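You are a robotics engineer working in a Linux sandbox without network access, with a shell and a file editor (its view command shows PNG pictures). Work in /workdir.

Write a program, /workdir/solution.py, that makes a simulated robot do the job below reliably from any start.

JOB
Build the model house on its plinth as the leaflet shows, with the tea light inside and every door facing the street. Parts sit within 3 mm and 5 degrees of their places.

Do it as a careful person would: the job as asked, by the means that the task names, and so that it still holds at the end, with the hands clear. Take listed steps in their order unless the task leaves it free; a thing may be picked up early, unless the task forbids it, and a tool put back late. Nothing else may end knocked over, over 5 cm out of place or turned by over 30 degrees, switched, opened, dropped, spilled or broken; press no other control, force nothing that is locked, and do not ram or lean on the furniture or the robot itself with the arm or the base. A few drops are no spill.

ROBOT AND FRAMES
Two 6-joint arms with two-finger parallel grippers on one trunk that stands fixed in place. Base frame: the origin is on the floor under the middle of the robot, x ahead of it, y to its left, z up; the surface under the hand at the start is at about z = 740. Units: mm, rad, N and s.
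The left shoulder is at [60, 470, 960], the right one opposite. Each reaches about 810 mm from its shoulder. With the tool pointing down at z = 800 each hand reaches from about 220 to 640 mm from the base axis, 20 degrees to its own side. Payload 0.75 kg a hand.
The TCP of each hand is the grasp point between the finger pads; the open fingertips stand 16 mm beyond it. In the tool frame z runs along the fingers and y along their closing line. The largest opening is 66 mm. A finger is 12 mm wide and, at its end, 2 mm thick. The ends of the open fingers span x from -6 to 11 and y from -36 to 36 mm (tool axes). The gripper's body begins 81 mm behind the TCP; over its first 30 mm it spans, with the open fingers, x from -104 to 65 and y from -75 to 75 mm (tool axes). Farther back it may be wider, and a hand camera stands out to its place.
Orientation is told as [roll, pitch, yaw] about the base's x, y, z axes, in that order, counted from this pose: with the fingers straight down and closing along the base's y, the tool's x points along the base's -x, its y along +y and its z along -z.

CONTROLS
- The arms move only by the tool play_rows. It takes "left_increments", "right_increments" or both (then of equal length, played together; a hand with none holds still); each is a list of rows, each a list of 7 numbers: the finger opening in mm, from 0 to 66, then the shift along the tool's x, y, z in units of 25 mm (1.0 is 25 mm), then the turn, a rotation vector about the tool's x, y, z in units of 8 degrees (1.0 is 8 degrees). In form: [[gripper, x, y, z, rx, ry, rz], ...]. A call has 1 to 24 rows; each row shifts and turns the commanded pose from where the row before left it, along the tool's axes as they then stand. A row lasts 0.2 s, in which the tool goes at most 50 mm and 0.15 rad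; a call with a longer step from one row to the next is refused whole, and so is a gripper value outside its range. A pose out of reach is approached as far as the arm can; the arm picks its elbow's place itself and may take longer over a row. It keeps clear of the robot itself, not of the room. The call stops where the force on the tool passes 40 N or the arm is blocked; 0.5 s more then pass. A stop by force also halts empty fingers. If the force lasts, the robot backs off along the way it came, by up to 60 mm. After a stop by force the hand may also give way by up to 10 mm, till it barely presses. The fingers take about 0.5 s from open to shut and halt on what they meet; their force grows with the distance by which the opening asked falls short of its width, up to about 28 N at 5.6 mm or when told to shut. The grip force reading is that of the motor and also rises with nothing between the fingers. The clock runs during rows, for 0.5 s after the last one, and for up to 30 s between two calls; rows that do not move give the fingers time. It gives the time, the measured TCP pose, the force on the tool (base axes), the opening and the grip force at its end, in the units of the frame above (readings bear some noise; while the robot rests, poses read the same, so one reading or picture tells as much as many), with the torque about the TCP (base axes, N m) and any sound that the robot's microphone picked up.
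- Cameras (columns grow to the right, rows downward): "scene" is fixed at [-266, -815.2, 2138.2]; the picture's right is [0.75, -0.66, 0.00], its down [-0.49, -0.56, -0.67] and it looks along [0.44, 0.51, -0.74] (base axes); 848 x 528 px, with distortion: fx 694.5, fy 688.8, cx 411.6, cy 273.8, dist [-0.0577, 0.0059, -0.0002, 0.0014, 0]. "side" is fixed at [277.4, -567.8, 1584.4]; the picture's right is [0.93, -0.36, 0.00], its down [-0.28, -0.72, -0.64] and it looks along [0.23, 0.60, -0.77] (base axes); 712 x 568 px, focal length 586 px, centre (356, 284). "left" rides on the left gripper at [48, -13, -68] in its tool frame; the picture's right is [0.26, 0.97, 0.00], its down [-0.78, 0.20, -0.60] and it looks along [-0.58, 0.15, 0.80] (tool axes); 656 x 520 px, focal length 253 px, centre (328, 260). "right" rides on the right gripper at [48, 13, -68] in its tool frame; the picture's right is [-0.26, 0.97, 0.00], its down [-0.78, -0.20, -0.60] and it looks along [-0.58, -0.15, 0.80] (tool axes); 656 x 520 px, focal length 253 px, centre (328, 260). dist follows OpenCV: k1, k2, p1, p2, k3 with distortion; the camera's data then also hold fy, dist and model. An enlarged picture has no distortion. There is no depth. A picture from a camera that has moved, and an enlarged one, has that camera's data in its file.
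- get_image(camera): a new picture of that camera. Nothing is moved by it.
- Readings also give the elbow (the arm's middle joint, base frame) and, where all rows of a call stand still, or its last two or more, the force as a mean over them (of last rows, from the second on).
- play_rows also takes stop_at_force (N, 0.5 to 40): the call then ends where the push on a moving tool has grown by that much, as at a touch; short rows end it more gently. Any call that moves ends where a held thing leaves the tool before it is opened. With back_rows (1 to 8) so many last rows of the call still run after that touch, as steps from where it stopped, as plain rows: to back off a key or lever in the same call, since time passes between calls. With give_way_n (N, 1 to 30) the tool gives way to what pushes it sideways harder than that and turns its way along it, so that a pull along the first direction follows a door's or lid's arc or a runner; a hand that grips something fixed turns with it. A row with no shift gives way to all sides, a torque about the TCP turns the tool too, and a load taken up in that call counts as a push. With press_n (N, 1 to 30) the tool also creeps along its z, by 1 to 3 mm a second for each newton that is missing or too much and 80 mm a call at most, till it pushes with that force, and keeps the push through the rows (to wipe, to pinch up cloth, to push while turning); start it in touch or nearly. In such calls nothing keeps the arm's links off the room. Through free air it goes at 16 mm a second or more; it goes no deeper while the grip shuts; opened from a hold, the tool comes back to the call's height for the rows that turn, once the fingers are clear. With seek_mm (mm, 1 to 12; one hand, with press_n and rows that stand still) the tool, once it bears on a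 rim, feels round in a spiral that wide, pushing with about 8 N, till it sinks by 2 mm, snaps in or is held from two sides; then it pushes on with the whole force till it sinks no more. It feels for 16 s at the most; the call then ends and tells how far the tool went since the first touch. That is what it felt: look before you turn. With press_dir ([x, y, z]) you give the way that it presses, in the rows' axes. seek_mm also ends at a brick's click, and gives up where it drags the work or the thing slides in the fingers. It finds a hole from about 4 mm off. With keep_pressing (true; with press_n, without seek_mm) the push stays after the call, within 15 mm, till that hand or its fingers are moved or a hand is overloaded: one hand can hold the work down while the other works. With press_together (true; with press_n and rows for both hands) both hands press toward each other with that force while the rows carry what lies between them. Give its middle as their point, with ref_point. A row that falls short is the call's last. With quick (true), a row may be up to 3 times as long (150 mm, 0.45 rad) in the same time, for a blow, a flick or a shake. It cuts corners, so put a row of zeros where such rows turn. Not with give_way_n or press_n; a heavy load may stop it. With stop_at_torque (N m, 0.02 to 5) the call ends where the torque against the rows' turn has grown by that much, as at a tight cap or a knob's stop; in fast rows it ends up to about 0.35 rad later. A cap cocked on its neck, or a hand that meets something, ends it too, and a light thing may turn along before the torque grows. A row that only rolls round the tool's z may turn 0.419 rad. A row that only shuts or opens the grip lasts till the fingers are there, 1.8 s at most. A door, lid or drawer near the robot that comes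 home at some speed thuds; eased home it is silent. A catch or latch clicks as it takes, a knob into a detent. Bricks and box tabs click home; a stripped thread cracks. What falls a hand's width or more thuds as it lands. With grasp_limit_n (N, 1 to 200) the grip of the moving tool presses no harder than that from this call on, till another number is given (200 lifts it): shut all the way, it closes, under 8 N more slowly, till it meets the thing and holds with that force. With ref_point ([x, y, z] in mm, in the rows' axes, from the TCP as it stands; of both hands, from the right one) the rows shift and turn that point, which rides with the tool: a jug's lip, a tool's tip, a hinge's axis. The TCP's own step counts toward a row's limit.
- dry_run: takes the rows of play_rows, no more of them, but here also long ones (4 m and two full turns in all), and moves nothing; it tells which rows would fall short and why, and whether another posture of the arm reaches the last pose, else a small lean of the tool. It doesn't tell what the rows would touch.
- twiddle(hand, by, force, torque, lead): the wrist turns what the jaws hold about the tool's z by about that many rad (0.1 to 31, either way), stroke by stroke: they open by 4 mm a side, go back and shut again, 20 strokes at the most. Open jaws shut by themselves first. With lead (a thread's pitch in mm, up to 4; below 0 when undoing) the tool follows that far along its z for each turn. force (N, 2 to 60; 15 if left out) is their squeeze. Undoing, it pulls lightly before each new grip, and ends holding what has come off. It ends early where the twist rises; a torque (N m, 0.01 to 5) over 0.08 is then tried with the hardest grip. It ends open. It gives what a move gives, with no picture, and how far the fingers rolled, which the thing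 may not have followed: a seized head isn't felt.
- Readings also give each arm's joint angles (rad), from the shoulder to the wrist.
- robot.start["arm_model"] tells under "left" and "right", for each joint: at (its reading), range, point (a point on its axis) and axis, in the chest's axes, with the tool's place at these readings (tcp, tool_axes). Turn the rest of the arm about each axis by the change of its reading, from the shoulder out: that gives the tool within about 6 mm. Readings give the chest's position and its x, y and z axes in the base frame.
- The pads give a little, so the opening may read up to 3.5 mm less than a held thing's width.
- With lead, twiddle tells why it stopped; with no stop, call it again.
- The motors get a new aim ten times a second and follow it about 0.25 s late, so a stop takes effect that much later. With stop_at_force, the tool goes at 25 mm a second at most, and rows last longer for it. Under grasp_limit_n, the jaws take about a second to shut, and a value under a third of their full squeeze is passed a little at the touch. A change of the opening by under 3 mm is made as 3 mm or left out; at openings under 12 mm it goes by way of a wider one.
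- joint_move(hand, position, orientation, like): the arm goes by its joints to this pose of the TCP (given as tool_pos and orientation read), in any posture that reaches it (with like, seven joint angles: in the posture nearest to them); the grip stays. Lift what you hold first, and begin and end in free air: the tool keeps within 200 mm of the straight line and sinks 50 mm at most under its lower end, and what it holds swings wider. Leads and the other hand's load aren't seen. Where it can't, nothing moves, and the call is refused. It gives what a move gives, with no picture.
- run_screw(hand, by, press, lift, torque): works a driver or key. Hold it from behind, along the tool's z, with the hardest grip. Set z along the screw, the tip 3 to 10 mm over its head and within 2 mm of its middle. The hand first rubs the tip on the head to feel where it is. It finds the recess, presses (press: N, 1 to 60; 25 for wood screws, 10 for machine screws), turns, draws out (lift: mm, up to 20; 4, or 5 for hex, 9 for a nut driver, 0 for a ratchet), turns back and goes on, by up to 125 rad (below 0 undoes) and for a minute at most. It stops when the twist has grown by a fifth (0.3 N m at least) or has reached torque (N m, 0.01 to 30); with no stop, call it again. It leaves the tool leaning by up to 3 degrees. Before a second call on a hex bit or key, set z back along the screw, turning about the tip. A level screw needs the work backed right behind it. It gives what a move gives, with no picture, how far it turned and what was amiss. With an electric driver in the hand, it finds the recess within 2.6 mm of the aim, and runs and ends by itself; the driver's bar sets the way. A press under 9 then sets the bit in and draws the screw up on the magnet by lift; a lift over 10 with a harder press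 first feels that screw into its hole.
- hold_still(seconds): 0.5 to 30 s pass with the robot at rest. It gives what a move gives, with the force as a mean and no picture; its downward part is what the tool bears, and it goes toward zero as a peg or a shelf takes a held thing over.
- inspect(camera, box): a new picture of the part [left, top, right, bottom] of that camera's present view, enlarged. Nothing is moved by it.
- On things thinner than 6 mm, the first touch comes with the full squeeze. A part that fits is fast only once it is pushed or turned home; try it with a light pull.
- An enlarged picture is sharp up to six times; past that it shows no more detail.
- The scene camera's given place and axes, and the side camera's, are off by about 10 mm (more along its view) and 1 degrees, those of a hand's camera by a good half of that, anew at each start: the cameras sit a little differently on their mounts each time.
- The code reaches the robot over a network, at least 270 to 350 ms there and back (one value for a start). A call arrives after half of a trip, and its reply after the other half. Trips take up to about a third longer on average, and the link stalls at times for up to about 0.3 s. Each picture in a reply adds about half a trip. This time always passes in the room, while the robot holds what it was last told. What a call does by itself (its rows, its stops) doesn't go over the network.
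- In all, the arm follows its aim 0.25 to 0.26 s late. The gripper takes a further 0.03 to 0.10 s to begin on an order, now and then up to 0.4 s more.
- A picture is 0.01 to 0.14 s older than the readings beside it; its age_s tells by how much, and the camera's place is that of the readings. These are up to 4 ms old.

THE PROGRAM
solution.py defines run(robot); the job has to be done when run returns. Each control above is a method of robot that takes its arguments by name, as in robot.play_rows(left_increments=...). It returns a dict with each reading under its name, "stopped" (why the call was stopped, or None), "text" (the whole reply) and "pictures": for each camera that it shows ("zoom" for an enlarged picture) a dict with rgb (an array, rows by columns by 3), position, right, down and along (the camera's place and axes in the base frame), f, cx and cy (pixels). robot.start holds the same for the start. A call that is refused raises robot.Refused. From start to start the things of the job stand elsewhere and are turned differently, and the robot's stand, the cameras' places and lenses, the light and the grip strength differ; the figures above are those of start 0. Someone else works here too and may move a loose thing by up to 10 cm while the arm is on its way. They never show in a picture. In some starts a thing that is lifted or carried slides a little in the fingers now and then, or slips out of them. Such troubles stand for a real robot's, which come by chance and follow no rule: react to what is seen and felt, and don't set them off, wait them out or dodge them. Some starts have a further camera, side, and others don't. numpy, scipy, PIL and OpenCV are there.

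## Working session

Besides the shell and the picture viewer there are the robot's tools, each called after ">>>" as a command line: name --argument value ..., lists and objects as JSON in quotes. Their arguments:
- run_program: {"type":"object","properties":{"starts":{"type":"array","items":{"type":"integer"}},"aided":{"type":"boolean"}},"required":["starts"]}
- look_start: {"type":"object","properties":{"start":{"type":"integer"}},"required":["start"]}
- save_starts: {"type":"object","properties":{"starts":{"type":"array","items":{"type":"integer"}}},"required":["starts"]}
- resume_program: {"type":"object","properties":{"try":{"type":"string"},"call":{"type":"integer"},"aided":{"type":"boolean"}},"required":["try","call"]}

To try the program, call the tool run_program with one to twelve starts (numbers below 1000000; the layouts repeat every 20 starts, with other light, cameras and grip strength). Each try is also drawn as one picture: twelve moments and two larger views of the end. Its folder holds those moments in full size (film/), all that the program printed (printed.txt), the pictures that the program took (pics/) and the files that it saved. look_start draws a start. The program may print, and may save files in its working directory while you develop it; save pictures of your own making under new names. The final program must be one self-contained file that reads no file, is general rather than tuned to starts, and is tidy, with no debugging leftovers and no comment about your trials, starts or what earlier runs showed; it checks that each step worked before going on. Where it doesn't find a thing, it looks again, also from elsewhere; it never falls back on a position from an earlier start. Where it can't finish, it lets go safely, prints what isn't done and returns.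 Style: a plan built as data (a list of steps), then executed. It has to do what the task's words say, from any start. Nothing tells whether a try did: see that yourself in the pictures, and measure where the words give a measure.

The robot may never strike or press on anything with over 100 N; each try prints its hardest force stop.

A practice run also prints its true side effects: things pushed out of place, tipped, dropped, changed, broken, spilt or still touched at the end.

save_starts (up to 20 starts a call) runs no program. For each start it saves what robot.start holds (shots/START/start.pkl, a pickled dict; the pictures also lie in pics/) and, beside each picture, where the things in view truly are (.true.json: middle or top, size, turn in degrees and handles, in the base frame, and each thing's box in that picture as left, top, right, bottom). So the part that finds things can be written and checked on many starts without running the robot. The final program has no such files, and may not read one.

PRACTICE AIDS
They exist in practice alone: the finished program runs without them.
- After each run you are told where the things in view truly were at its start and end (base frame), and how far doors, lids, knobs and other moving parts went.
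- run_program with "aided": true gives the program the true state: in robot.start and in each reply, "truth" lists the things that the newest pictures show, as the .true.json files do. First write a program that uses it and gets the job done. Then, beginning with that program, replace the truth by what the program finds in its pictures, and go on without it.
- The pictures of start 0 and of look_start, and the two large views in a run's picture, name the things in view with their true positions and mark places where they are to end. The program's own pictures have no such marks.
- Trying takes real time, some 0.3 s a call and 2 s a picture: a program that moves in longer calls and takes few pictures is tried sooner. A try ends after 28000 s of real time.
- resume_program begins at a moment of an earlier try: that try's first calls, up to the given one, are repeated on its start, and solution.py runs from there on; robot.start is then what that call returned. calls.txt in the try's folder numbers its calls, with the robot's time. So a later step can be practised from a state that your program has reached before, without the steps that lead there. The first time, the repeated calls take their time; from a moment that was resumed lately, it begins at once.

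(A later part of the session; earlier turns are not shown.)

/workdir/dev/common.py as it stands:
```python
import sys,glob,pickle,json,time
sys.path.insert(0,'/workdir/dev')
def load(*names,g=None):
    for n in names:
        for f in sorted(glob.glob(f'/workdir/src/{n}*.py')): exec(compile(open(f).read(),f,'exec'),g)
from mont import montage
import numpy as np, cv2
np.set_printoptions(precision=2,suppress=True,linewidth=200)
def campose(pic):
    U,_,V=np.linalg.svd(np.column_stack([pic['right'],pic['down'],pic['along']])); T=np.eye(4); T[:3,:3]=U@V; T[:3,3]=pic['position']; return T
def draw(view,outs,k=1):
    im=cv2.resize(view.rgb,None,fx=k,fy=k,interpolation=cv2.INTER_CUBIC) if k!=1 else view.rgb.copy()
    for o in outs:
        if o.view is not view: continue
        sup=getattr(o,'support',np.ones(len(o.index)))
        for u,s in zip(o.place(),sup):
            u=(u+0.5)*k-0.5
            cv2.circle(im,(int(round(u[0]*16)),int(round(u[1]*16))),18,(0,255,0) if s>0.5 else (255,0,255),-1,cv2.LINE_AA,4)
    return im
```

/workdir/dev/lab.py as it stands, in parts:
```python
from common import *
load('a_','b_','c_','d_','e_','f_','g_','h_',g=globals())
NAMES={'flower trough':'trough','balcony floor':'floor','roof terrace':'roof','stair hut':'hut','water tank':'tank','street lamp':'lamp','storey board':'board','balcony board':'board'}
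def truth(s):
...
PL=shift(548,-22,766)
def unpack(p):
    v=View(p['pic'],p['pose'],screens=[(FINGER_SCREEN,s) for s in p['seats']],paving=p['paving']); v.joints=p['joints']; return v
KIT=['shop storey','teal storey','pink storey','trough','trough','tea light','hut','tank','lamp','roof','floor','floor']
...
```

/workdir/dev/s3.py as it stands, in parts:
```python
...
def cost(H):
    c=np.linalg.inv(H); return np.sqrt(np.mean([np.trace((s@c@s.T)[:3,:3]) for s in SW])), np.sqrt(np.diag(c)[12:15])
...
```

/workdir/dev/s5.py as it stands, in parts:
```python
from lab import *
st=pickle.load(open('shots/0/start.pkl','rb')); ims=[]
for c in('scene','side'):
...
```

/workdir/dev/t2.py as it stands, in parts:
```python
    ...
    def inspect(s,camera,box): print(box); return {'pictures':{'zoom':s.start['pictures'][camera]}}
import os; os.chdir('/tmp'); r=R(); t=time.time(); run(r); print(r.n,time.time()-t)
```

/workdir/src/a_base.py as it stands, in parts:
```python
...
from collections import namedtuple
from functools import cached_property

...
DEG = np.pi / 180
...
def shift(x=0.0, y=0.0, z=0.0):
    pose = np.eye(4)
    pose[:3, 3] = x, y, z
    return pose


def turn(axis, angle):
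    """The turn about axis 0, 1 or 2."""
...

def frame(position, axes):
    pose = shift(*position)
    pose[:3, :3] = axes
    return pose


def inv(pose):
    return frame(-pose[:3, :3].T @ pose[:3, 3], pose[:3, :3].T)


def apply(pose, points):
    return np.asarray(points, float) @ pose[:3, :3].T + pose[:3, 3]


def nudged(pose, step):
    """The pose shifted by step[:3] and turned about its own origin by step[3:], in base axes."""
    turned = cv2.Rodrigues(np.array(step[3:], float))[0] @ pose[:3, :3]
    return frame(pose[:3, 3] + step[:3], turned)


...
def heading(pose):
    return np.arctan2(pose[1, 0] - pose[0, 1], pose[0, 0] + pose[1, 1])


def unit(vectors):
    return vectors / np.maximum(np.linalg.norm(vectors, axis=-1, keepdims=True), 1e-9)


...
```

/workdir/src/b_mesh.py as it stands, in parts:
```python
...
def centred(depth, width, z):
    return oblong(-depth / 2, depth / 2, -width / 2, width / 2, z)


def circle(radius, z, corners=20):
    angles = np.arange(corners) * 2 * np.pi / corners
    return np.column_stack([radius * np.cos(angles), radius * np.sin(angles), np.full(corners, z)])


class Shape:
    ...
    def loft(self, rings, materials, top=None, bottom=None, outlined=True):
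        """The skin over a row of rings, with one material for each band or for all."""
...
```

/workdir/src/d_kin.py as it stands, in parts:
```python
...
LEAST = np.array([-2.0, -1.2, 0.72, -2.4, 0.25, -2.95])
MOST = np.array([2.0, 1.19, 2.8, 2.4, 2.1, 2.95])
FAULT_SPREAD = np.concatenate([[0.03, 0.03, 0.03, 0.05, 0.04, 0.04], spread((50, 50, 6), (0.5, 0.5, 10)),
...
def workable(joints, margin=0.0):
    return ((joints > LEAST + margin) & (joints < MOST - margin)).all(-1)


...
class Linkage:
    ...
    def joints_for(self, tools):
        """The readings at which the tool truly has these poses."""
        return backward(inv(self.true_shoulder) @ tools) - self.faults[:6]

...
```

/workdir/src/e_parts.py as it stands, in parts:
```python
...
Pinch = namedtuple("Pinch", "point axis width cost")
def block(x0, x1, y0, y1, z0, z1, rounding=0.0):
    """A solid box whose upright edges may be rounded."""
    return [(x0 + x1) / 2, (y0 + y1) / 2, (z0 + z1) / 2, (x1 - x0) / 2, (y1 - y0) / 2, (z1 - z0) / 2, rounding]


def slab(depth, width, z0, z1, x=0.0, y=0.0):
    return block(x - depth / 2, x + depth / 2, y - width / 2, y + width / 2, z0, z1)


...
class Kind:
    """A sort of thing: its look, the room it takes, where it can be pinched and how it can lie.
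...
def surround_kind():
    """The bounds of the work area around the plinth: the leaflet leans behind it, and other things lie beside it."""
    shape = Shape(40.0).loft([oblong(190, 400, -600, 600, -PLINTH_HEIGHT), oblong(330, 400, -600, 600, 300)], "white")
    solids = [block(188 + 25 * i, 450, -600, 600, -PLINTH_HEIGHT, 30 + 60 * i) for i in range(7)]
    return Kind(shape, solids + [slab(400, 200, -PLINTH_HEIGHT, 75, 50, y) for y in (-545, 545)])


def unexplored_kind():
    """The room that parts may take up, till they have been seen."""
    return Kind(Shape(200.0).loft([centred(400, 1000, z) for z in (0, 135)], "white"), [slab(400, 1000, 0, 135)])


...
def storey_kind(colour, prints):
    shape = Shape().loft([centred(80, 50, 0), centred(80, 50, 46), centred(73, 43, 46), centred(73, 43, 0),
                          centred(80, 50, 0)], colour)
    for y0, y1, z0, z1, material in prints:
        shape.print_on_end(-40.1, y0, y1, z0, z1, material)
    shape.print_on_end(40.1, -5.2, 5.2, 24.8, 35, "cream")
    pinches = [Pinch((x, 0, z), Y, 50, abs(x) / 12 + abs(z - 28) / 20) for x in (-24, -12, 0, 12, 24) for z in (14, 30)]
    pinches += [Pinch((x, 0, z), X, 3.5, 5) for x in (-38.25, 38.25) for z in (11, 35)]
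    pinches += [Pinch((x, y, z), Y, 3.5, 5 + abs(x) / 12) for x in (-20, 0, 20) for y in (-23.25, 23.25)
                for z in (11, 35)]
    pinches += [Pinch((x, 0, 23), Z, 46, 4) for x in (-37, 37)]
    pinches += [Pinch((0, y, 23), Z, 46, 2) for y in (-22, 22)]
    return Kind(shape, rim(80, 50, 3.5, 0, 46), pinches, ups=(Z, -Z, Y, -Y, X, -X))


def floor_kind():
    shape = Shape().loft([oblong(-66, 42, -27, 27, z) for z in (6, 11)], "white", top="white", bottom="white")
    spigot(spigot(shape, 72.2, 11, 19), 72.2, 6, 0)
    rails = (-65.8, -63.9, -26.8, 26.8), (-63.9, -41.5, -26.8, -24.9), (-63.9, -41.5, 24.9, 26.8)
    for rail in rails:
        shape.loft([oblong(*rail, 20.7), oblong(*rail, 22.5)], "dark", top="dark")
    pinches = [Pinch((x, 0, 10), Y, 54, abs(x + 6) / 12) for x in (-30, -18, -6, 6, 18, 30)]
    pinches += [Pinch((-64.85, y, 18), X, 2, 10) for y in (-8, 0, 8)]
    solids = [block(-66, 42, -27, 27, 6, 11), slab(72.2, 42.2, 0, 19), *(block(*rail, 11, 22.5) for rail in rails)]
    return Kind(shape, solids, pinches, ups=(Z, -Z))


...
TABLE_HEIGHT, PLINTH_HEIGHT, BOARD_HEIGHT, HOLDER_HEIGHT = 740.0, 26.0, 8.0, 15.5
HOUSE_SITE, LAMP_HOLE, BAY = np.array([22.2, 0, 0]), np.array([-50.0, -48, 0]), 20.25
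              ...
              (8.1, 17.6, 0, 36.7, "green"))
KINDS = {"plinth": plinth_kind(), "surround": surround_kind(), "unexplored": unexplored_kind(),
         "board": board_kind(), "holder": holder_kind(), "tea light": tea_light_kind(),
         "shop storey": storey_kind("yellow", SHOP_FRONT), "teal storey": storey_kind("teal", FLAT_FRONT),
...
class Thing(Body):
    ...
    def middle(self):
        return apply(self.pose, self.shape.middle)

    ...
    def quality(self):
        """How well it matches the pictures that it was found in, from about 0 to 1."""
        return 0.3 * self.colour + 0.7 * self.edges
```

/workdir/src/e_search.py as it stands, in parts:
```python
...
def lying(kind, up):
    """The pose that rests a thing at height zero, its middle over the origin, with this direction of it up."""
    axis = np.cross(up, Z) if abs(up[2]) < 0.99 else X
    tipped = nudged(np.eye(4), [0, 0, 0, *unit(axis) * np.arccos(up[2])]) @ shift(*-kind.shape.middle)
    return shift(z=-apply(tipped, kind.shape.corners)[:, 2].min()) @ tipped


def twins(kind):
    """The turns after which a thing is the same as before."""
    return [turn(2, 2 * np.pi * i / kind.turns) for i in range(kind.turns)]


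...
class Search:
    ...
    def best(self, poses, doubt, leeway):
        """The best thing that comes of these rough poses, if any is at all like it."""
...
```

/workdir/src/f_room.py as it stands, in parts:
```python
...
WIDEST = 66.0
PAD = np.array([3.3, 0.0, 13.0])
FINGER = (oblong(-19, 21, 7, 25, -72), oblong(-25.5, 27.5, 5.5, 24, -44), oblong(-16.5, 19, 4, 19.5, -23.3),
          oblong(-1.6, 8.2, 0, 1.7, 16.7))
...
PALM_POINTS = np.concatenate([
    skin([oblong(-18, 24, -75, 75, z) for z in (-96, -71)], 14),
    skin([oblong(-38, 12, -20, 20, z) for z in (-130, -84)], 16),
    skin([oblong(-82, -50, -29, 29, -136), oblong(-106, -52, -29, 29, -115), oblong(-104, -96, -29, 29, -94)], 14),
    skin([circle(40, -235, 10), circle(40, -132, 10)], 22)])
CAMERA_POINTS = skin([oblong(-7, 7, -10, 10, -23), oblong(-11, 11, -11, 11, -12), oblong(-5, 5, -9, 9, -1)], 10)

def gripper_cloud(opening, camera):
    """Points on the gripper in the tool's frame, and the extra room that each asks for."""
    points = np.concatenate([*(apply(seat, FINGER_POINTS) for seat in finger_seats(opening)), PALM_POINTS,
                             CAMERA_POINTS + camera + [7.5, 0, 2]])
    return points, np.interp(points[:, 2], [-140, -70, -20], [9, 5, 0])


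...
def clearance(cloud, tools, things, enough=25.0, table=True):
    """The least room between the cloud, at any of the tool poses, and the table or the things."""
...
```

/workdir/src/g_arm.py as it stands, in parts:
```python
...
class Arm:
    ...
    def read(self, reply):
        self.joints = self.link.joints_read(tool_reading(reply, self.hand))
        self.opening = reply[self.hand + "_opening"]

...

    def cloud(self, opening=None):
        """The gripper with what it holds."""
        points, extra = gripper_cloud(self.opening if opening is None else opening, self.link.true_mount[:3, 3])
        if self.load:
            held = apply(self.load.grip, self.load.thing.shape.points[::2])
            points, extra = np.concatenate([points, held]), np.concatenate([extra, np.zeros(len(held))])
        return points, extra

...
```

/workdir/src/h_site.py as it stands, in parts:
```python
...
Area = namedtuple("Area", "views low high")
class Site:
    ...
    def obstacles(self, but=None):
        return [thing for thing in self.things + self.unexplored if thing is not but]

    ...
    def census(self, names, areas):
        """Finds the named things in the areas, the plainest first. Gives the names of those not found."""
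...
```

View /tmp/v.png

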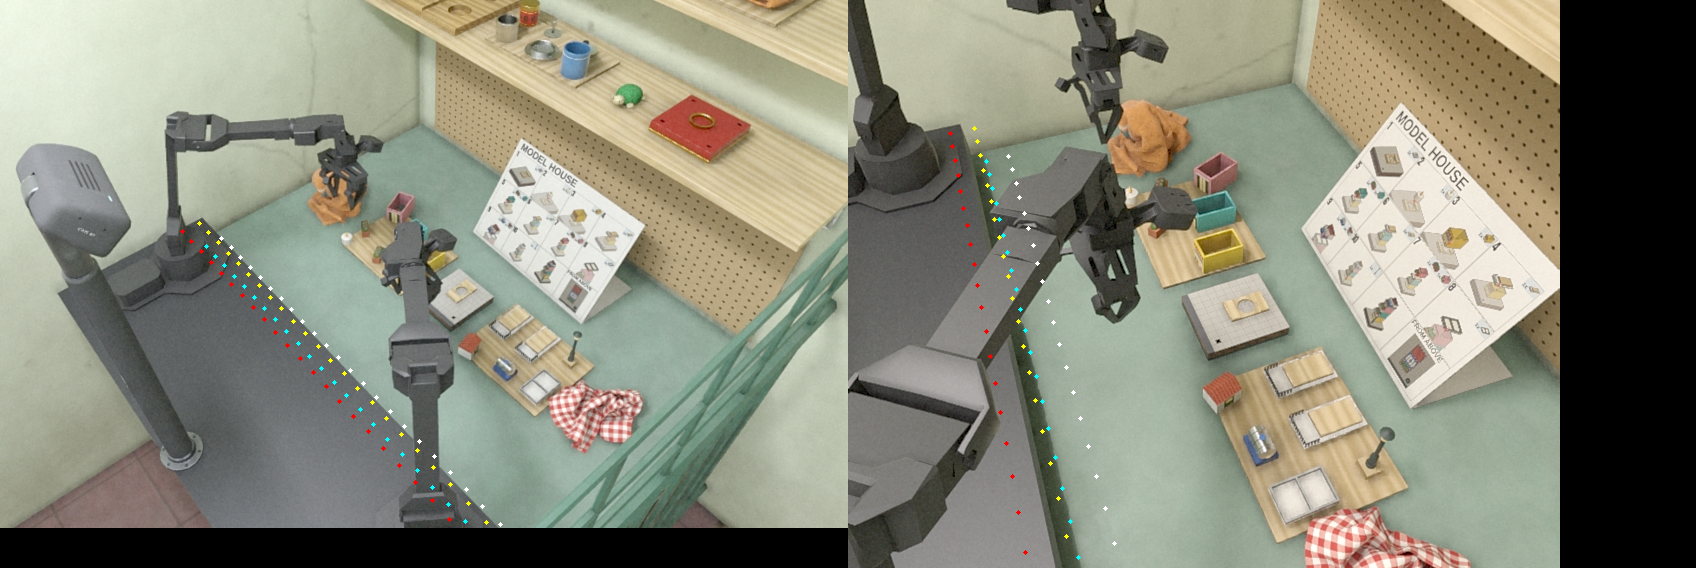

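```bash
cd /workdir; python3 - <<'E'
import pickle,numpy as np
st=pickle.load(open('shots/0/start.pkl','rb')); A=[];b=[]
for c,uv in(('scene',((390,0),(800,247))),('side',((552,0),(712,125)))):
    p=st['pictures'][c]
    for u,v in uv:
        d=np.array(p['along'])+np.array(p['right'])*(u-p['cx'])/p['f']+np.array(p['down'])*(v-p['cy'])/p['f']; o=p['position']
        A.append([d[2],-d[0]]); b.append(d[2]*o[0]-d[0]*o[2]); print(c,[(round(o[0]+d[0]/d[2]*(z-o[2])),z) for z in(1100,1200,1300)])
p='src/e_parts.py'; s=open(p).read()
s=s.replace('''def unexplored_kind():
    """The room that parts may take up, till they have been seen."""
    return Kind(Shape(200.0).loft([centred(400, 1000, z) for z in (0, 135)], "white"), [slab(400, 1000, 0, 135)])
''','''def room_kind(depth, width, z0, z1):
    """Room to be kept out of."""
    return Kind(Shape(200.0).loft([centred(depth, width, z) for z in (z0, z1)], "dark"), [slab(depth, width, z0, z1)])
''').replace('"unexplored": unexplored_kind(),\n','"unexplored": room_kind(400, 1000, 0, 135),\n         "stand": room_kind(290, 1300, -250, -120),')
s=s.replace('-120),         "board"','-120), "board"')
s=s.replace('''    return Kind(shape, solids + [slab''','''    solids.append(block(170, 450, -600, 600, 400, 600))
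    return Kind(shape, solids + [slab''').replace("the leaflet leans behind it, and other things lie beside it.","leaflet and shelf behind it, other things beside it.")
open(p,'w').write(s)
E
cat > src/i_plan.py <<'E'
# ----------------------------------------------------------------------------------------------
# Planning how a part gets to its place: with which arm and grasp, and by way of which resting places
# ----------------------------------------------------------------------------------------------

STANDOFF, LEAST_ROOM, REGRASP_COST = 65.0, 1.2, 8.0
STAGES = (-215, 20), (-190, -110), (-230, -190), (-200, 130)
Grasp = namedtuple("Grasp", "tool width cost")
Transfer = namedtuple("Transfer", "arm grasp pose final cost")


def backed(tool, distance=STANDOFF):
    """The tool drawn back from a grasp: against its fingers and upward, never sideways."""
    way = 0.6 * Z - tool[:3, 2]
    return shift(*distance * unit(way - tool[:3, 1] * (way @ tool[:3, 1]))) @ tool


@cache
def grasps_of(name):
    """The tool poses, in the part's frame, in which nothing but the pads would touch it."""
    part, grasps = Thing(name, np.eye(4)), []
    for pinch in part.kind.pinches:
        cloud = gripper_cloud(pinch.width + 4, EITHER_CAMERA)
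        for closing, angle in itertools.product((pinch.axis, -pinch.axis), range(0, 360, 15)):
            fingers = Z if abs(closing[2]) < 0.9 else X
            pads = frame(pinch.point, np.column_stack([np.cross(closing, fingers), closing, fingers]))
            tool = pads @ turn(1, angle * DEG) @ shift(*-PAD)
            if clearance(cloud, [tool], [part], table=False) > 1:
                grasps.append(Grasp(tool, pinch.width, pinch.cost))
    return grasps


def best_opening(arm, tool, width, things, enough=6.0):
    """The room that the fingers have on their way to or from a grasp, and the opening that gives the most."""
    way = [tool, backed(tool, 12), backed(tool, 35), backed(tool)]
    shut = clearance(arm.bare_cloud(width), [tool], things, enough)
    options = []
    for opening in np.minimum(width + np.array([16, 11, 7]), WIDEST) if shut >= LEAST_ROOM else ():
        room = clearance(arm.bare_cloud(opening), way, things, enough)
        options.append((min(room, shut, (opening - width) / 2), room + opening, opening))
    room, _, opening = max(options, default=(shut, 0, min(width + 7, WIDEST)))
    return room, opening


def posture_costs(arm, tools):
    """How awkward the tool poses are for the arm; infinite where it cannot take them."""
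    joints = arm.link.joints_for(tools)
    elbow, forearm, wrist = joints[..., 2], joints[..., 3], joints[..., 4]
    costs = (12 * np.maximum(1.1 - elbow, 0) + 12 * np.maximum(0.55 - wrist, 0) + 0.5 * forearm ** 2
             + 2 * (1 + tools[..., 2, 2]) + 0.05 * joints[..., 5] ** 2)
    palm = np.concatenate([PALM_POINTS[::9], FINGER[-1]])
    lowest = (tools[..., 2, :3] @ palm.T).min(-1) + tools[..., 2, 3]
    return np.where(workable(joints, 0.03) & (lowest > TABLE_HEIGHT), costs, np.inf)


def resting_places(site, part):
    """Poses on the free table in front of the plinth in which the part would stay put."""
    others, poses = site.obstacles(but=part), []
    spots = [shift(x, y, -PLINTH_HEIGHT) for x, y in STAGES]
    disc = np.concatenate([circle(share * part.shape.radius, 4) for share in (0.1, 0.4, 0.7, 1)])
    spots = [spot for spot in site.plinth.pose @ spots
             if clearance((disc, np.zeros(len(disc))), [spot], others, table=False) > 15]
    for up in part.kind.ups:
        stance = lying(part.kind, up)
        size = np.ptp(apply(stance, part.shape.corners), axis=0)
        if size[2] < 3 * size[:2].min():
            poses += [spot @ turn(2, yaw * DEG) @ stance for spot in spots[:3] for yaw in range(0, 360, 20)]
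    return poses


def plan_transfer(site, part, goals, shunned=()):
    """The first move of the cheapest way to bring the part to one of the goals, or None.

    Reach is worked out for every pose and grasp; room is checked only along the way that seems best.
    """
    grasps, arms, others = grasps_of(part.name), list(site.arms.values()), site.obstacles(but=part)
    poses = np.array([part.pose, *goals, *resting_places(site, part)])
    tools = poses[:, None] @ np.array([grasp.tool for grasp in grasps])
    costs = np.hstack([posture_costs(arm, tools) + [grasp.cost / 2 for grasp in grasps] for arm in arms])
    costs[1:] += 2 * (1 - poses[1:, 2, 2, None])
    for tool in shunned:
        alike = [np.linalg.norm(grasp.tool[:3, :3] - tool[:3, :3]) < 0.5 for grasp in grasps]
        costs += 2 * np.tile(alike, len(arms))
    is_goal, checked = (np.arange(len(poses)) > 0) & (np.arange(len(poses)) <= len(goals)), set()
    while True:
        way, total = cheapest_way(costs, is_goal)
        fresh = [place for move in way for place in ((move[0], move[1]), (move[2], move[1])) if place not in checked]
        if not way:
            return None
        if not fresh:
            _, column, end = way[0]
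            return Transfer(arms[column // len(grasps)], grasps[column % len(grasps)], poses[end], is_goal[end], total)
        for row, column in fresh:
            checked.add((row, column))
            arm, index = arms[column // len(grasps)], column % len(grasps)
            tool = tools[row, index]
            clear = workable(arm.link.joints_for(np.array([backed(tool), shift(z=40) @ tool]))).all()
            room = best_opening(arm, tool, grasps[index].width, others)[0] if clear else 0
            costs[row, column] += 8 / room - 8 / 6 if room >= LEAST_ROOM else np.inf


def cheapest_way(costs, is_goal):
    """Up to three moves (row from, column, row to) from the first row to a goal row, and their cost."""
    levels = [np.where(is_goal, 0, np.inf)]
    for _ in range(3):
        onward = (costs + levels[-1][:, None]).min(0) + REGRASP_COST
        levels.append(np.where(is_goal, 0, (costs + onward).min(1)))
    row, way = 0, []
    for level in levels[-2::-1] if np.isfinite(levels[-1][0]) else ():
        onward = costs + level[:, None]
        column = (costs[row] + onward.min(0)).argmin()
        way.append((row, column, onward[:, column].argmin()))
        row = way[-1][2]
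        if is_goal[row]:
            break
    return way, levels[-1][0]
E
python3 - <<'E'
p='/workdir/src/a_base.py'; s=open(p).read()
s=s.replace("import cached_property","import cache, cached_property"); open(p,'w').write(s)
p='/workdir/src/f_room.py'; s=open(p).read()
s=s.replace('''def gripper_cloud(opening, camera):
    """Points on the gripper in the tool's frame, and the extra room that each asks for."""
''','''def gripper_cloud(opening, cameras):
    """Points on the gripper in the tool's frame, and the extra room that each asks for."""
''').replace("CAMERA_POINTS + camera + [7.5, 0, 2]])","*(CAMERA_POINTS + camera + [7.5, 0, 2] for camera in cameras)])")
s=s.replace("PAD = np","EITHER_CAMERA = (48, 13, -68), (48, -13, -68)\nPAD = np")
open(p,'w').write(s)
p='/workdir/src/g_arm.py'; s=open(p).read()
s=s.replace('''    def cloud(self, opening=None):
        """The gripper with what it holds."""
        points, extra = gripper_cloud(self.opening if opening is None else opening, self.link.true_mount[:3, 3])
''','''    def bare_cloud(self, opening):
        return gripper_cloud(opening, [self.link.true_mount[:3, 3]])

    def cloud(self):
        """The gripper with what it holds."""
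        points, extra = self.bare_cloud(self.opening)
''')
open(p,'w').write(s)
p='/workdir/src/h_site.py'; s=open(p).read()
s=s.replace('''        return [thing for thing in self.things + self.unexplored if thing is not but]''','''        left, right = (self.arms[hand].link.true_shoulder[:3, 3] for hand in ("left", "right"))
        stand = Thing("stand", shift(*(left + right) / 2) @ turn(2, np.arctan2(right[0] - left[0], left[1] - right[1])))
        return [thing for thing in (*self.things, *self.unexplored, stand) if thing is not but]''')
open(p,'w').write(s)
E
cat > src/j_steps.py <<'E'
# ----------------------------------------------------------------------------------------------
# The leaflet's steps
# ----------------------------------------------------------------------------------------------

# The part goes on an earlier one, at seat in that one's frame. It comes in from entry (counted from the seat),
# and is guided by what it goes into over the last depth mm.
Step = namedtuple("Step", "title part on seat entry depth")
STEPS = [
    Step("tea light", "tea light", "plinth", HOUSE_SITE, (0, 0, 24), 5),
    Step("shop", "shop storey", "plinth", HOUSE_SITE, (0, 0, 24), 8),
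    Step("lower floor", "floor", "shop", (0, 0, 40), (0, 0, 20), 6),
    Step("teal storey", "teal storey", "lower floor", (0, 0, 11), (0, 0, 24), 8),
    Step("lower trough", "trough", "lower floor", (-52, 0, 11), (-6, 0, 26), 11),
    Step("upper floor", "floor", "teal storey", (0, 0, 40), (0, 0, 20), 6),
    Step("pink storey", "pink storey", "upper floor", (0, 0, 11), (0, 0, 24), 8),
    Step("upper trough", "trough", "upper floor", (-52, 0, 11), (-6, 0, 26), 11),
    Step("roof", "roof", "pink storey", (0, 0, 40), (0, 0, 20), 6),
    Step("stair hut", "hut", "roof", (BAY, 0, 11), (0, 0, 24), 8),
    Step("water tank", "tank", "roof", (-BAY, 0, 11), (-6, 0, 24), 8),
    Step("street lamp", "lamp", "plinth", LAMP_HOLE - 14 * Z, (0, 0, 30), 14),
]
E
sed -i "s/'g_','h_',g=/'g_','h_','i_','j_',g=/" dev/lab.py
cat > dev/p1.py <<'E'
from lab import *
st=pickle.load(open('shots/0/start.pkl','rb'))
class R: start=st
def scene(s):
    T=truth(s); site=Site({h:Arm(R,h) for h in('right','left')}); site.unexplored=[]; site.plinth=Thing('plinth',PL)
    site.fixtures=[site.plinth,Thing('surround',PL)]+[t for t in T if t.name in('board','holder')]; site.parts=[t for t in T if t.kind.pinches]
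    for t in site.parts:
        if t.tilt>60: t.pose=shift(*t.centre)@turn(2,heading(t.pose))@turn(1,np.pi/2)@shift(*-t.shape.middle)
        elif t.tilt>3:
            b=min([x for x in T if x.name=='board'],key=lambda b:abs(b.middle[1]-t.middle[1])); d=(t.middle-b.middle)/[105,130,1e9]; o=np.eye(3)[np.abs(d).argmax()]*np.sign(d[np.abs(d).argmax()])
            t.pose=shift(*t.middle)@nudged(np.eye(4),np.r_[0,0,0,np.cross(Z,o)*t.tilt*DEG])@shift(*-t.middle)@t.pose
    return site
if __name__=='__main__':
  for s in map(int,sys.argv[1:]):
    site=scene(s); built={'plinth':site.plinth}; out=[]; t0=time.time()
    for step in STEPS:
        goal=built[step.on].pose@shift(*step.seat); loose=[t for t in site.parts if t.name==step.part and t not in built.values()]
        if not loose: out.append(step.part+':absent'); t=Thing(step.part,goal); site.parts.append(t); built[step.title]=t; continue
        P=[(plan_transfer(site,t,[goal@w for w in twins(t.kind)]),t) for t in loose]; tr,t=min(P,key=lambda p:p[0].cost if p[0] else 1e9); txt=step.part[:4]+(f'{tr.cost:.0f}' if tr else '')
        while tr:
            a,b=t.pose@tr.grasp.tool,tr.pose@tr.grasp.tool; f=lambda T:f"{np.degrees(np.arccos(-T[2,2])):.0f}{'^' if T[2,0]>0 else 'v'}"
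            txt+=f' {tr.arm.hand[0].upper()}{tr.grasp.width:.0f}:{f(a)}'+(f'>{f(b)}' if f(a)!=f(b) else ''); t.pose=tr.pose
            if tr.final: break
            tr=plan_transfer(site,t,[goal@w for w in twins(t.kind)])
        else: txt+=' NONE'
        t.pose=goal; built[step.title]=t; out.append(txt)
    print(s,f'{time.time()-t0:.0f}s',' | '.join(out),flush=True)
E
(python3 dev/p1.py 0 1 > /tmp/a.txt &  python3 dev/p1.py 2 5 > /tmp/b.txt; wait); cat /tmp/a.txt /tmp/b.txt
```

```text
scene [(1066, 1100), (938, 1200), (810, 1300)]
scene [(1017, 1100), (893, 1200), (770, 1300)]
side [(990, 1100), (843, 1200), (696, 1300)]
side [(986, 1100), (840, 1200), (694, 1300)]
0 25s tea 15 L30:45v | shop24 L50:30v R50:60v | floo19 R54:45v | teal23 L50:30v R50:60v | trou18 L46:60v | floo22 R54:45^ | pink18 L50:60v | trou21 L46:0v R46:45v | roof25 R54:0v R54:45^ | hut23 R47:0v R47:60v | tank18 R47:60v | lamp9 R11:30^
1 36s tea 15 L30:45v | shop NONE | floo17 R54:37v>45v | teal19 L50:60v | trou18 L46:45v | floo20 R54:45^ | pink21 L50:15v R50:60v | trou49 L46:30^>60v R46:45^>45v R46:30^>60v | roof25 R54:0v R54:45^ | hut16 R47:60v | tank17 R47:60v | lamp9 R11:30^
2 29s tea 15 L30:45v | shop27 L4:30v R50:60v | floo31 R54:30v R54:45^ | teal21 L50:0v R50:60v | trou16 L46:45^ | floo35 R2:30v R54:45^ | pink26 L4:15^>0v R50:60v | trou27 L46:34v>45v R46:45v | roof25 R54:0v R54:45^ | hut16 R47:62v>60v | tank25 R47:0v R47:45^ | lamp9 R11:30^
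5 26s tea  NONE | shop27 L4:30v R50:60v | floo20 R54:45^ | teal19 L50:60v | trou21 L46:15v R46:45v | floo NONE | pink26 L50:15v L50:60v | trou21 L46:0v R46:45v | roof25 R54:0v R54:45^ | hut23 R47:15^>0v R47:60v | tank26 R47:15^ R47:45^ | lamp9 R11:30^
```

```bash
cd /workdir; python3 - <<'E'
p='src/e_parts.py'; s=open(p).read()
old=s[s.index("    pinches += [Pinch((x, 0, z), X, 3.5, 5)"):s.index("    pinches += [Pinch((x, 0, 23), Z")]
s=s.replace(old,'''    pinches += [Pinch((x, y, z), X, 3.5, 7) for x in (-38.25, 38.25) for y in (-11, 0, 11) for z in (8, 38)]
    pinches += [Pinch((x, y, z), Y, 3.5, 6 + abs(x) / 12) for x in (-20, 0, 20) for y in (-23.25, 23.25)
                for z in (9, 37)]
''').replace("Pinch((-64.85, y, 18), X, 2, 10) for y in (-8, 0, 8)","Pinch((-64.85, y, 19), X, 2, 25) for y in (-12, 0, 12)")
open(p,'w').write(s)
p='src/i_plan.py'; s=open(p).read()
s=s.replace('''Transfer = namedtuple("Transfer", "arm grasp pose final cost")''','''Transfer = namedtuple("Transfer", "arm grasp skew pose final cost")''')
s=s.replace('''STAGES =''','''SKEWS = np.array([0, -8, 8, -16, 16, -24, 24]) * DEG
STAGES =''')
s=s.replace('''@cache
def grasps_of''','''def skewed(tools, skew):
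    """The tool poses turned about the upright through their pads. Closing then turns the part into line."""
    turned, pads = turn(2, skew) @ tools, tools[..., :3, :] @ [*PAD, 1]
    turned[..., :3, 3] += pads - turned[..., :3, :] @ [*PAD, 1]
    return turned


@cache
def grasps_of''')
old=s[s.index("def best_opening"):s.index("def posture_costs")]
s=s.replace(old,'''def best_opening(arm, tool, width, part, others):
    """The room that the fingers have on their way to or from a grasp, and the opening that gives the most."""
    way = [tool, backed(tool, 12), backed(tool, 35), backed(tool)]
    shut = clearance(arm.bare_cloud(width), [tool], others, ROOM_ENOUGH)
    options = []
    for opening in np.minimum(width + np.array([24, 16, 11, 7]), WIDEST) if shut >= LEAST_ROOM else ():
        room = clearance(arm.bare_cloud(opening), way, [part, *others], ROOM_ENOUGH)
        options.append((min(room, shut), round(room), -opening))
    room, _, opening = max(options, default=(shut, 0, -min(width + 7, WIDEST)))
    return room, -opening


''').replace("STANDOFF, LEAST_ROOM, REGRASP_COST = 65.0, 1.2, 8.0","STANDOFF, LEAST_ROOM, ROOM_ENOUGH, REGRASP_COST = 65.0, 1.2, 6.0, 8.0")
a=s.index("    poses = np.array([part.pose, *goals")
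s=s[:a]+'''    poses = np.array([*[part.pose] * len(SKEWS), *goals, *resting_places(site, part)])
    rows = np.arange(len(poses))
    is_start, is_goal = rows < len(SKEWS), (rows >= len(SKEWS)) & (rows < len(SKEWS) + len(goals))
    tools = poses[:, None] @ np.array([grasp.tool for grasp in grasps])
    tools[is_start] = [skewed(tools[0], skew) for skew in SKEWS]
    costs = np.hstack([posture_costs(arm, tools) + [grasp.cost / 2 for grasp in grasps] for arm in arms])
    costs[is_start] += 25 * np.abs(SKEWS[:, None])
    costs[~is_start] += 2 * (1 - poses[~is_start, 2, 2, None])
    for tool in shunned:
        costs += 2 * np.tile([np.linalg.norm(grasp.tool[:3, :3] - tool[:3, :3]) < 0.5 for grasp in grasps], len(arms))
    checked = set()
    while True:
        way, total = cheapest_way(costs, is_start, is_goal)
        fresh = {(row, column) for start, column, end in way for row in (start, end)} - checked
        if not fresh:
            break
        for row, column in fresh:
            arm, index = arms[column // len(grasps)], column % len(grasps)
            tool, room = tools[row, index], 0
            if workable(arm.link.joints_for(np.array([backed(tool), shift(z=40) @ tool]))).all():
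                room = best_opening(arm, tool, grasps[index].width, Thing(part.name, poses[row]), others)[0]
            costs[row, column] += 8 / room - 8 / ROOM_ENOUGH if room >= LEAST_ROOM else np.inf
        checked |= fresh
    if not way:
        return None
    start, column, end = way[0]
    return Transfer(arms[column // len(grasps)], grasps[column % len(grasps)], SKEWS[start], poses[end],
                    is_goal[end], total)


def cheapest_way(costs, is_start, is_goal):
    """Up to three moves (row from, column, row to) from a start row to a goal row, and their cost."""
    usable = np.flatnonzero(np.isfinite(costs).any(0))
    costs, levels = costs[:, usable], [np.where(is_goal, 0, np.inf)]
    for _ in range(3):
        onward = (costs + levels[-1][:, None])[~is_start].min(0) + REGRASP_COST
        levels.append(np.where(is_goal, 0, (costs + onward).min(1, initial=np.inf)))
    row, way = levels[-1][is_start].argmin(), []
    total = levels[-1][row]
    while np.isfinite(total) and not is_goal[row]:
        onward = costs + np.where(is_start, np.inf, levels[2 - len(way)])[:, None]
        column = (costs[row] + onward.min(0)).argmin()
        way.append((row, usable[column], onward[:, column].argmin()))
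        row = way[-1][2]
    return way, total
'''
open(p,'w').write(s)
E
sed -i "s/txt+=f' {tr.arm.hand\[0\].upper()}{tr.grasp.width:.0f}:{f(a)}'/txt+=f' {tr.arm.hand[0].upper()}{tr.grasp.width:.0f}:{f(a)}'+(f'~{tr.skew\/DEG:.0f}' if tr.skew else '')/" dev/p1.py
(timeout 560 python3 dev/p1.py 1 2 3 4 5 6 7 8 9 10 > /tmp/a.txt &  timeout 560 python3 dev/p1.py 11 12 13 14 15 16 17 18 19 > /tmp/b.txt; wait); cat /tmp/a.txt /tmp/b.txt | awk -F'|' '{printf "%s:", $1; for(i=2;i<=NF;i++) if ($i ~ /NONE|absent|~|[LR][0-9]:|:.*:.*:/) printf "%s|",$i; print ""}'
```

```text
1 56s tea 15 L30:45v : shop41 L4:41v~8>45v R50:45^ | trou49 L46:30^>60v R46:45^>45v R46:30^>60v | roof23 R54:45^~-8 |
2 46s tea 15 L30:45v : shop31 L4:30v R50:60v | floo54 R2:15v R54:45^ | pink28 L4:1^>15^ R50:60v | roof23 R54:45^~-8 |
3 41s tea 14 L30:23v>45v :
4 38s tea 15 L30:45v : shop43 L4:40v~8>45v R50:45^ | teal29 L50:45v~8 R50:60v | roof23 R54:45^~-8 |
5 36s tea  NONE : shop30 L4:30v R50:60v | floo37 R54:30v~-8 R54:45^ | roof23 R54:45^~-8 | tank24 R47:45^~-8 |
6 32s tea 14 L30:21v>45v : shop38 L4:35v>45v R50:45^ | roof23 R54:45^~-8 |
7 23s tea 14 L30:17v>45v : shop30 L4:30v R50:60v | floo23 R54:45v~-8 |
8 28s tea 15 L30:45v : floo24 R54:45v~8 |
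9 34s tea 15 L30:45v : roof23 R54:45^~-8 |
10 39s tea 15 L30:45v : shop30 L4:30v R50:45^ | roof23 R54:45^~-8 |
11 37s tea 14 L30:23v>45v : pink32 L4:27v>45v R50:60v |
12 20s tea 15 L30:45v : shop30 L4:30v R50:45^ | pink NONE | roof23 R54:45^~-8 |
13 44s tea 15 L30:45v : floo30 R54:30^~8 R54:45^ |
14 41s tea 21 L30:15v R30:45v : shop31 L4:30^ R50:45^ | floo40 R54:45v~16 R54:45^ | roof23 R54:45^~-8 |
15 31s tea 14 L30:19v>45v : lamp12 R7:45v|
16 27s tea 15 L30:18v>45v : floo22 R54:45v~-8 | pink30 L4:16^>0v R50:60v | roof24 R54:45^~-8 |
17 23s tea 14 L30:19v>45v : shop47 L4:48v~-16>45v R50:60v | floo20 R54:45v~-8 | roof23 R54:45^~-8 |
18 43s tea 14 L30:14v>45v :
19 38s tea 21 L30:15v R30:45v :
```

```bash
cd /workdir; cat > dev/p2.py <<'E'
from p1 import *
s=int(sys.argv[1]); site=scene(s); t=[t for t in site.parts if t.name==sys.argv[2]][0]; arm=site.arms[sys.argv[3]]; G=grasps_of(t.name); print(t.middle,t.pose[:3,2],len(G))
R_=[]
for sk in SKEWS:
    T=skewed(t.pose@np.array([g.tool for g in G]),sk); c=posture_costs(arm,T)
    for i in np.flatnonzero(np.isfinite(c)):
        ok=workable(arm.link.joints_for(np.array([backed(T[i]),shift(z=40)@T[i]]))).all()
        rooms={o.name:best_opening(arm,T[i],G[i].width,t,[o])[0] for o in site.obstacles(but=t) if np.linalg.norm(o.middle-t.middle)<250 or o.name=='surround'}; n=min(rooms,key=rooms.get)
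        R_.append((round(rooms[n],1),n,ok,round(sk/DEG),G[i].width,(G[i].tool@[*PAD,1])[:3].round(),round(np.degrees(np.arccos(-T[i][2,2]))),round(c[i],1),round(best_opening(arm,T[i],G[i].width,t,[])[0],1)))
print(len(R_))
for r in sorted(R_,key=lambda r:-r[0])[:7]: print(*r)
E
python3 dev/p2.py 5 "tea light" left; python3 dev/p2.py 12 "pink storey" left
```

```text
[696. 106. 755.] [ 1.   -0.05  0.  ] 576
1
-9.5 board False 0 30 [ 0.  0. 14.] 64 7.9 -6.7
[668. 133. 770.] [0.21 0.   0.98] 968
0
```

```bash
cd /workdir; python3 - <<'E'
p='src/d_kin.py'; s=open(p).read()
s=s.replace("MOST = np.array([2.0, 1.19,","MOST = np.array([2.0, 1.215,"); open(p,'w').write(s)
p='src/i_plan.py'; s=open(p).read()
s=s.replace("range(0, 360, 15)):\n            fingers","range(0, 360, 10)):\n            fingers").replace("workable(joints, 0.03)","workable(joints, 0.015)")
s=s.replace("    elbow, forearm, wrist = joints[..., 2], joints[..., 3], joints[..., 4]\n    costs = (12","    shoulder, elbow, forearm, wrist = (joints[..., joint] for joint in (1, 2, 3, 4))\n    costs = (30 * np.maximum(shoulder - 1.1, 0) + 12")
s=s.replace(" + 0.5 * forearm ** 2\n             + 2 *","\n             + 0.5 * forearm ** 2 + 2 *")
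open(p,'w').write(s)
p='src/e_parts.py'; s=open(p).read()
s=s.replace("for y in (-11, 0, 11) for z in (8, 38)]","for y in (-12, 0, 12) for z in (7, 39)]"); open(p,'w').write(s)
E
cat > dev/d5.py <<'E'
# census of a logged survey -> dev/scenes.pkl (true frame)
from lab import *
import os
for d in sys.argv[1:]:
    s=int(d.split('start')[1]); pl,A,F=pickle.load(open(f'runs/{d}/log.pkl','rb')); W=PL@inv(pl)
    site=Site({}); site.plinth=Thing('plinth',pl); site.fixtures=[site.plinth,Thing('surround',pl)]
    site.census(KIT,[Area([unpack(p) for p in V],lo,hi) for V,lo,hi in A]); pickle.dump([(t.name,W@t.pose) for t in site.parts],open(f'dev/scene{s%20}.pkl','wb'))
E
python3 - <<'E'
p='/workdir/dev/p1.py'; s=open(p).read()
s=s.replace("    return site\n","    import os\n    if os.path.exists(f'dev/scene{s}.pkl'): site.parts=[Thing(*x) for x in pickle.load(open(f'dev/scene{s}.pkl','rb'))]\n    return site\n"); open(p,'w').write(s)
E
(python3 dev/d5.py 008_start5 & python3 dev/d5.py 008_start12; wait); python3 dev/p2.py 5 "tea light" left; python3 dev/p2.py 12 "pink storey" left
```

```text
[695.86 105.95 755.23] [ 1.   -0.07  0.04] 864
34
-6.3 shop storey False 16 30 [ 0.  0. 14.] 47 8.6 0.5
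-6.7 teal storey True -8 30 [ 0.  0. 14.] 47 8.7 2.1
-6.7 shop storey True -16 30 [-0. -0. 14.] 53 9.0 5.1
-6.8 shop storey True -8 30 [ 0.  0. 14.] 53 8.8 6.0
-6.8 teal storey True 8 30 [ 0.  0. 14.] 47 8.9 0.5
-6.9 teal storey False 24 30 [ 0.  0. 14.] 47 8.7 0.5
-7.2 shop storey True 0 30 [ 0.  0. 14.] 47 8.7 2.1
[668.26 133.34 770.27] [0.21 0.   0.98] 1440
5
2.4 plinth True 8 3.5 [ 38. -12.  39.] 39 3.7 2.4
2.1 plinth True 0 3.5 [ 38. -12.  39.] 39 3.5 2.1
1.2 plinth True -8 3.5 [ 38. -12.  39.] 39 3.7 1.2
0.7 plinth True 16 3.5 [ 38. -12.  39.] 39 4.6 0.7
0.2 plinth True -16 3.5 [ 38. -12.  39.] 39 4.4 0.2
```

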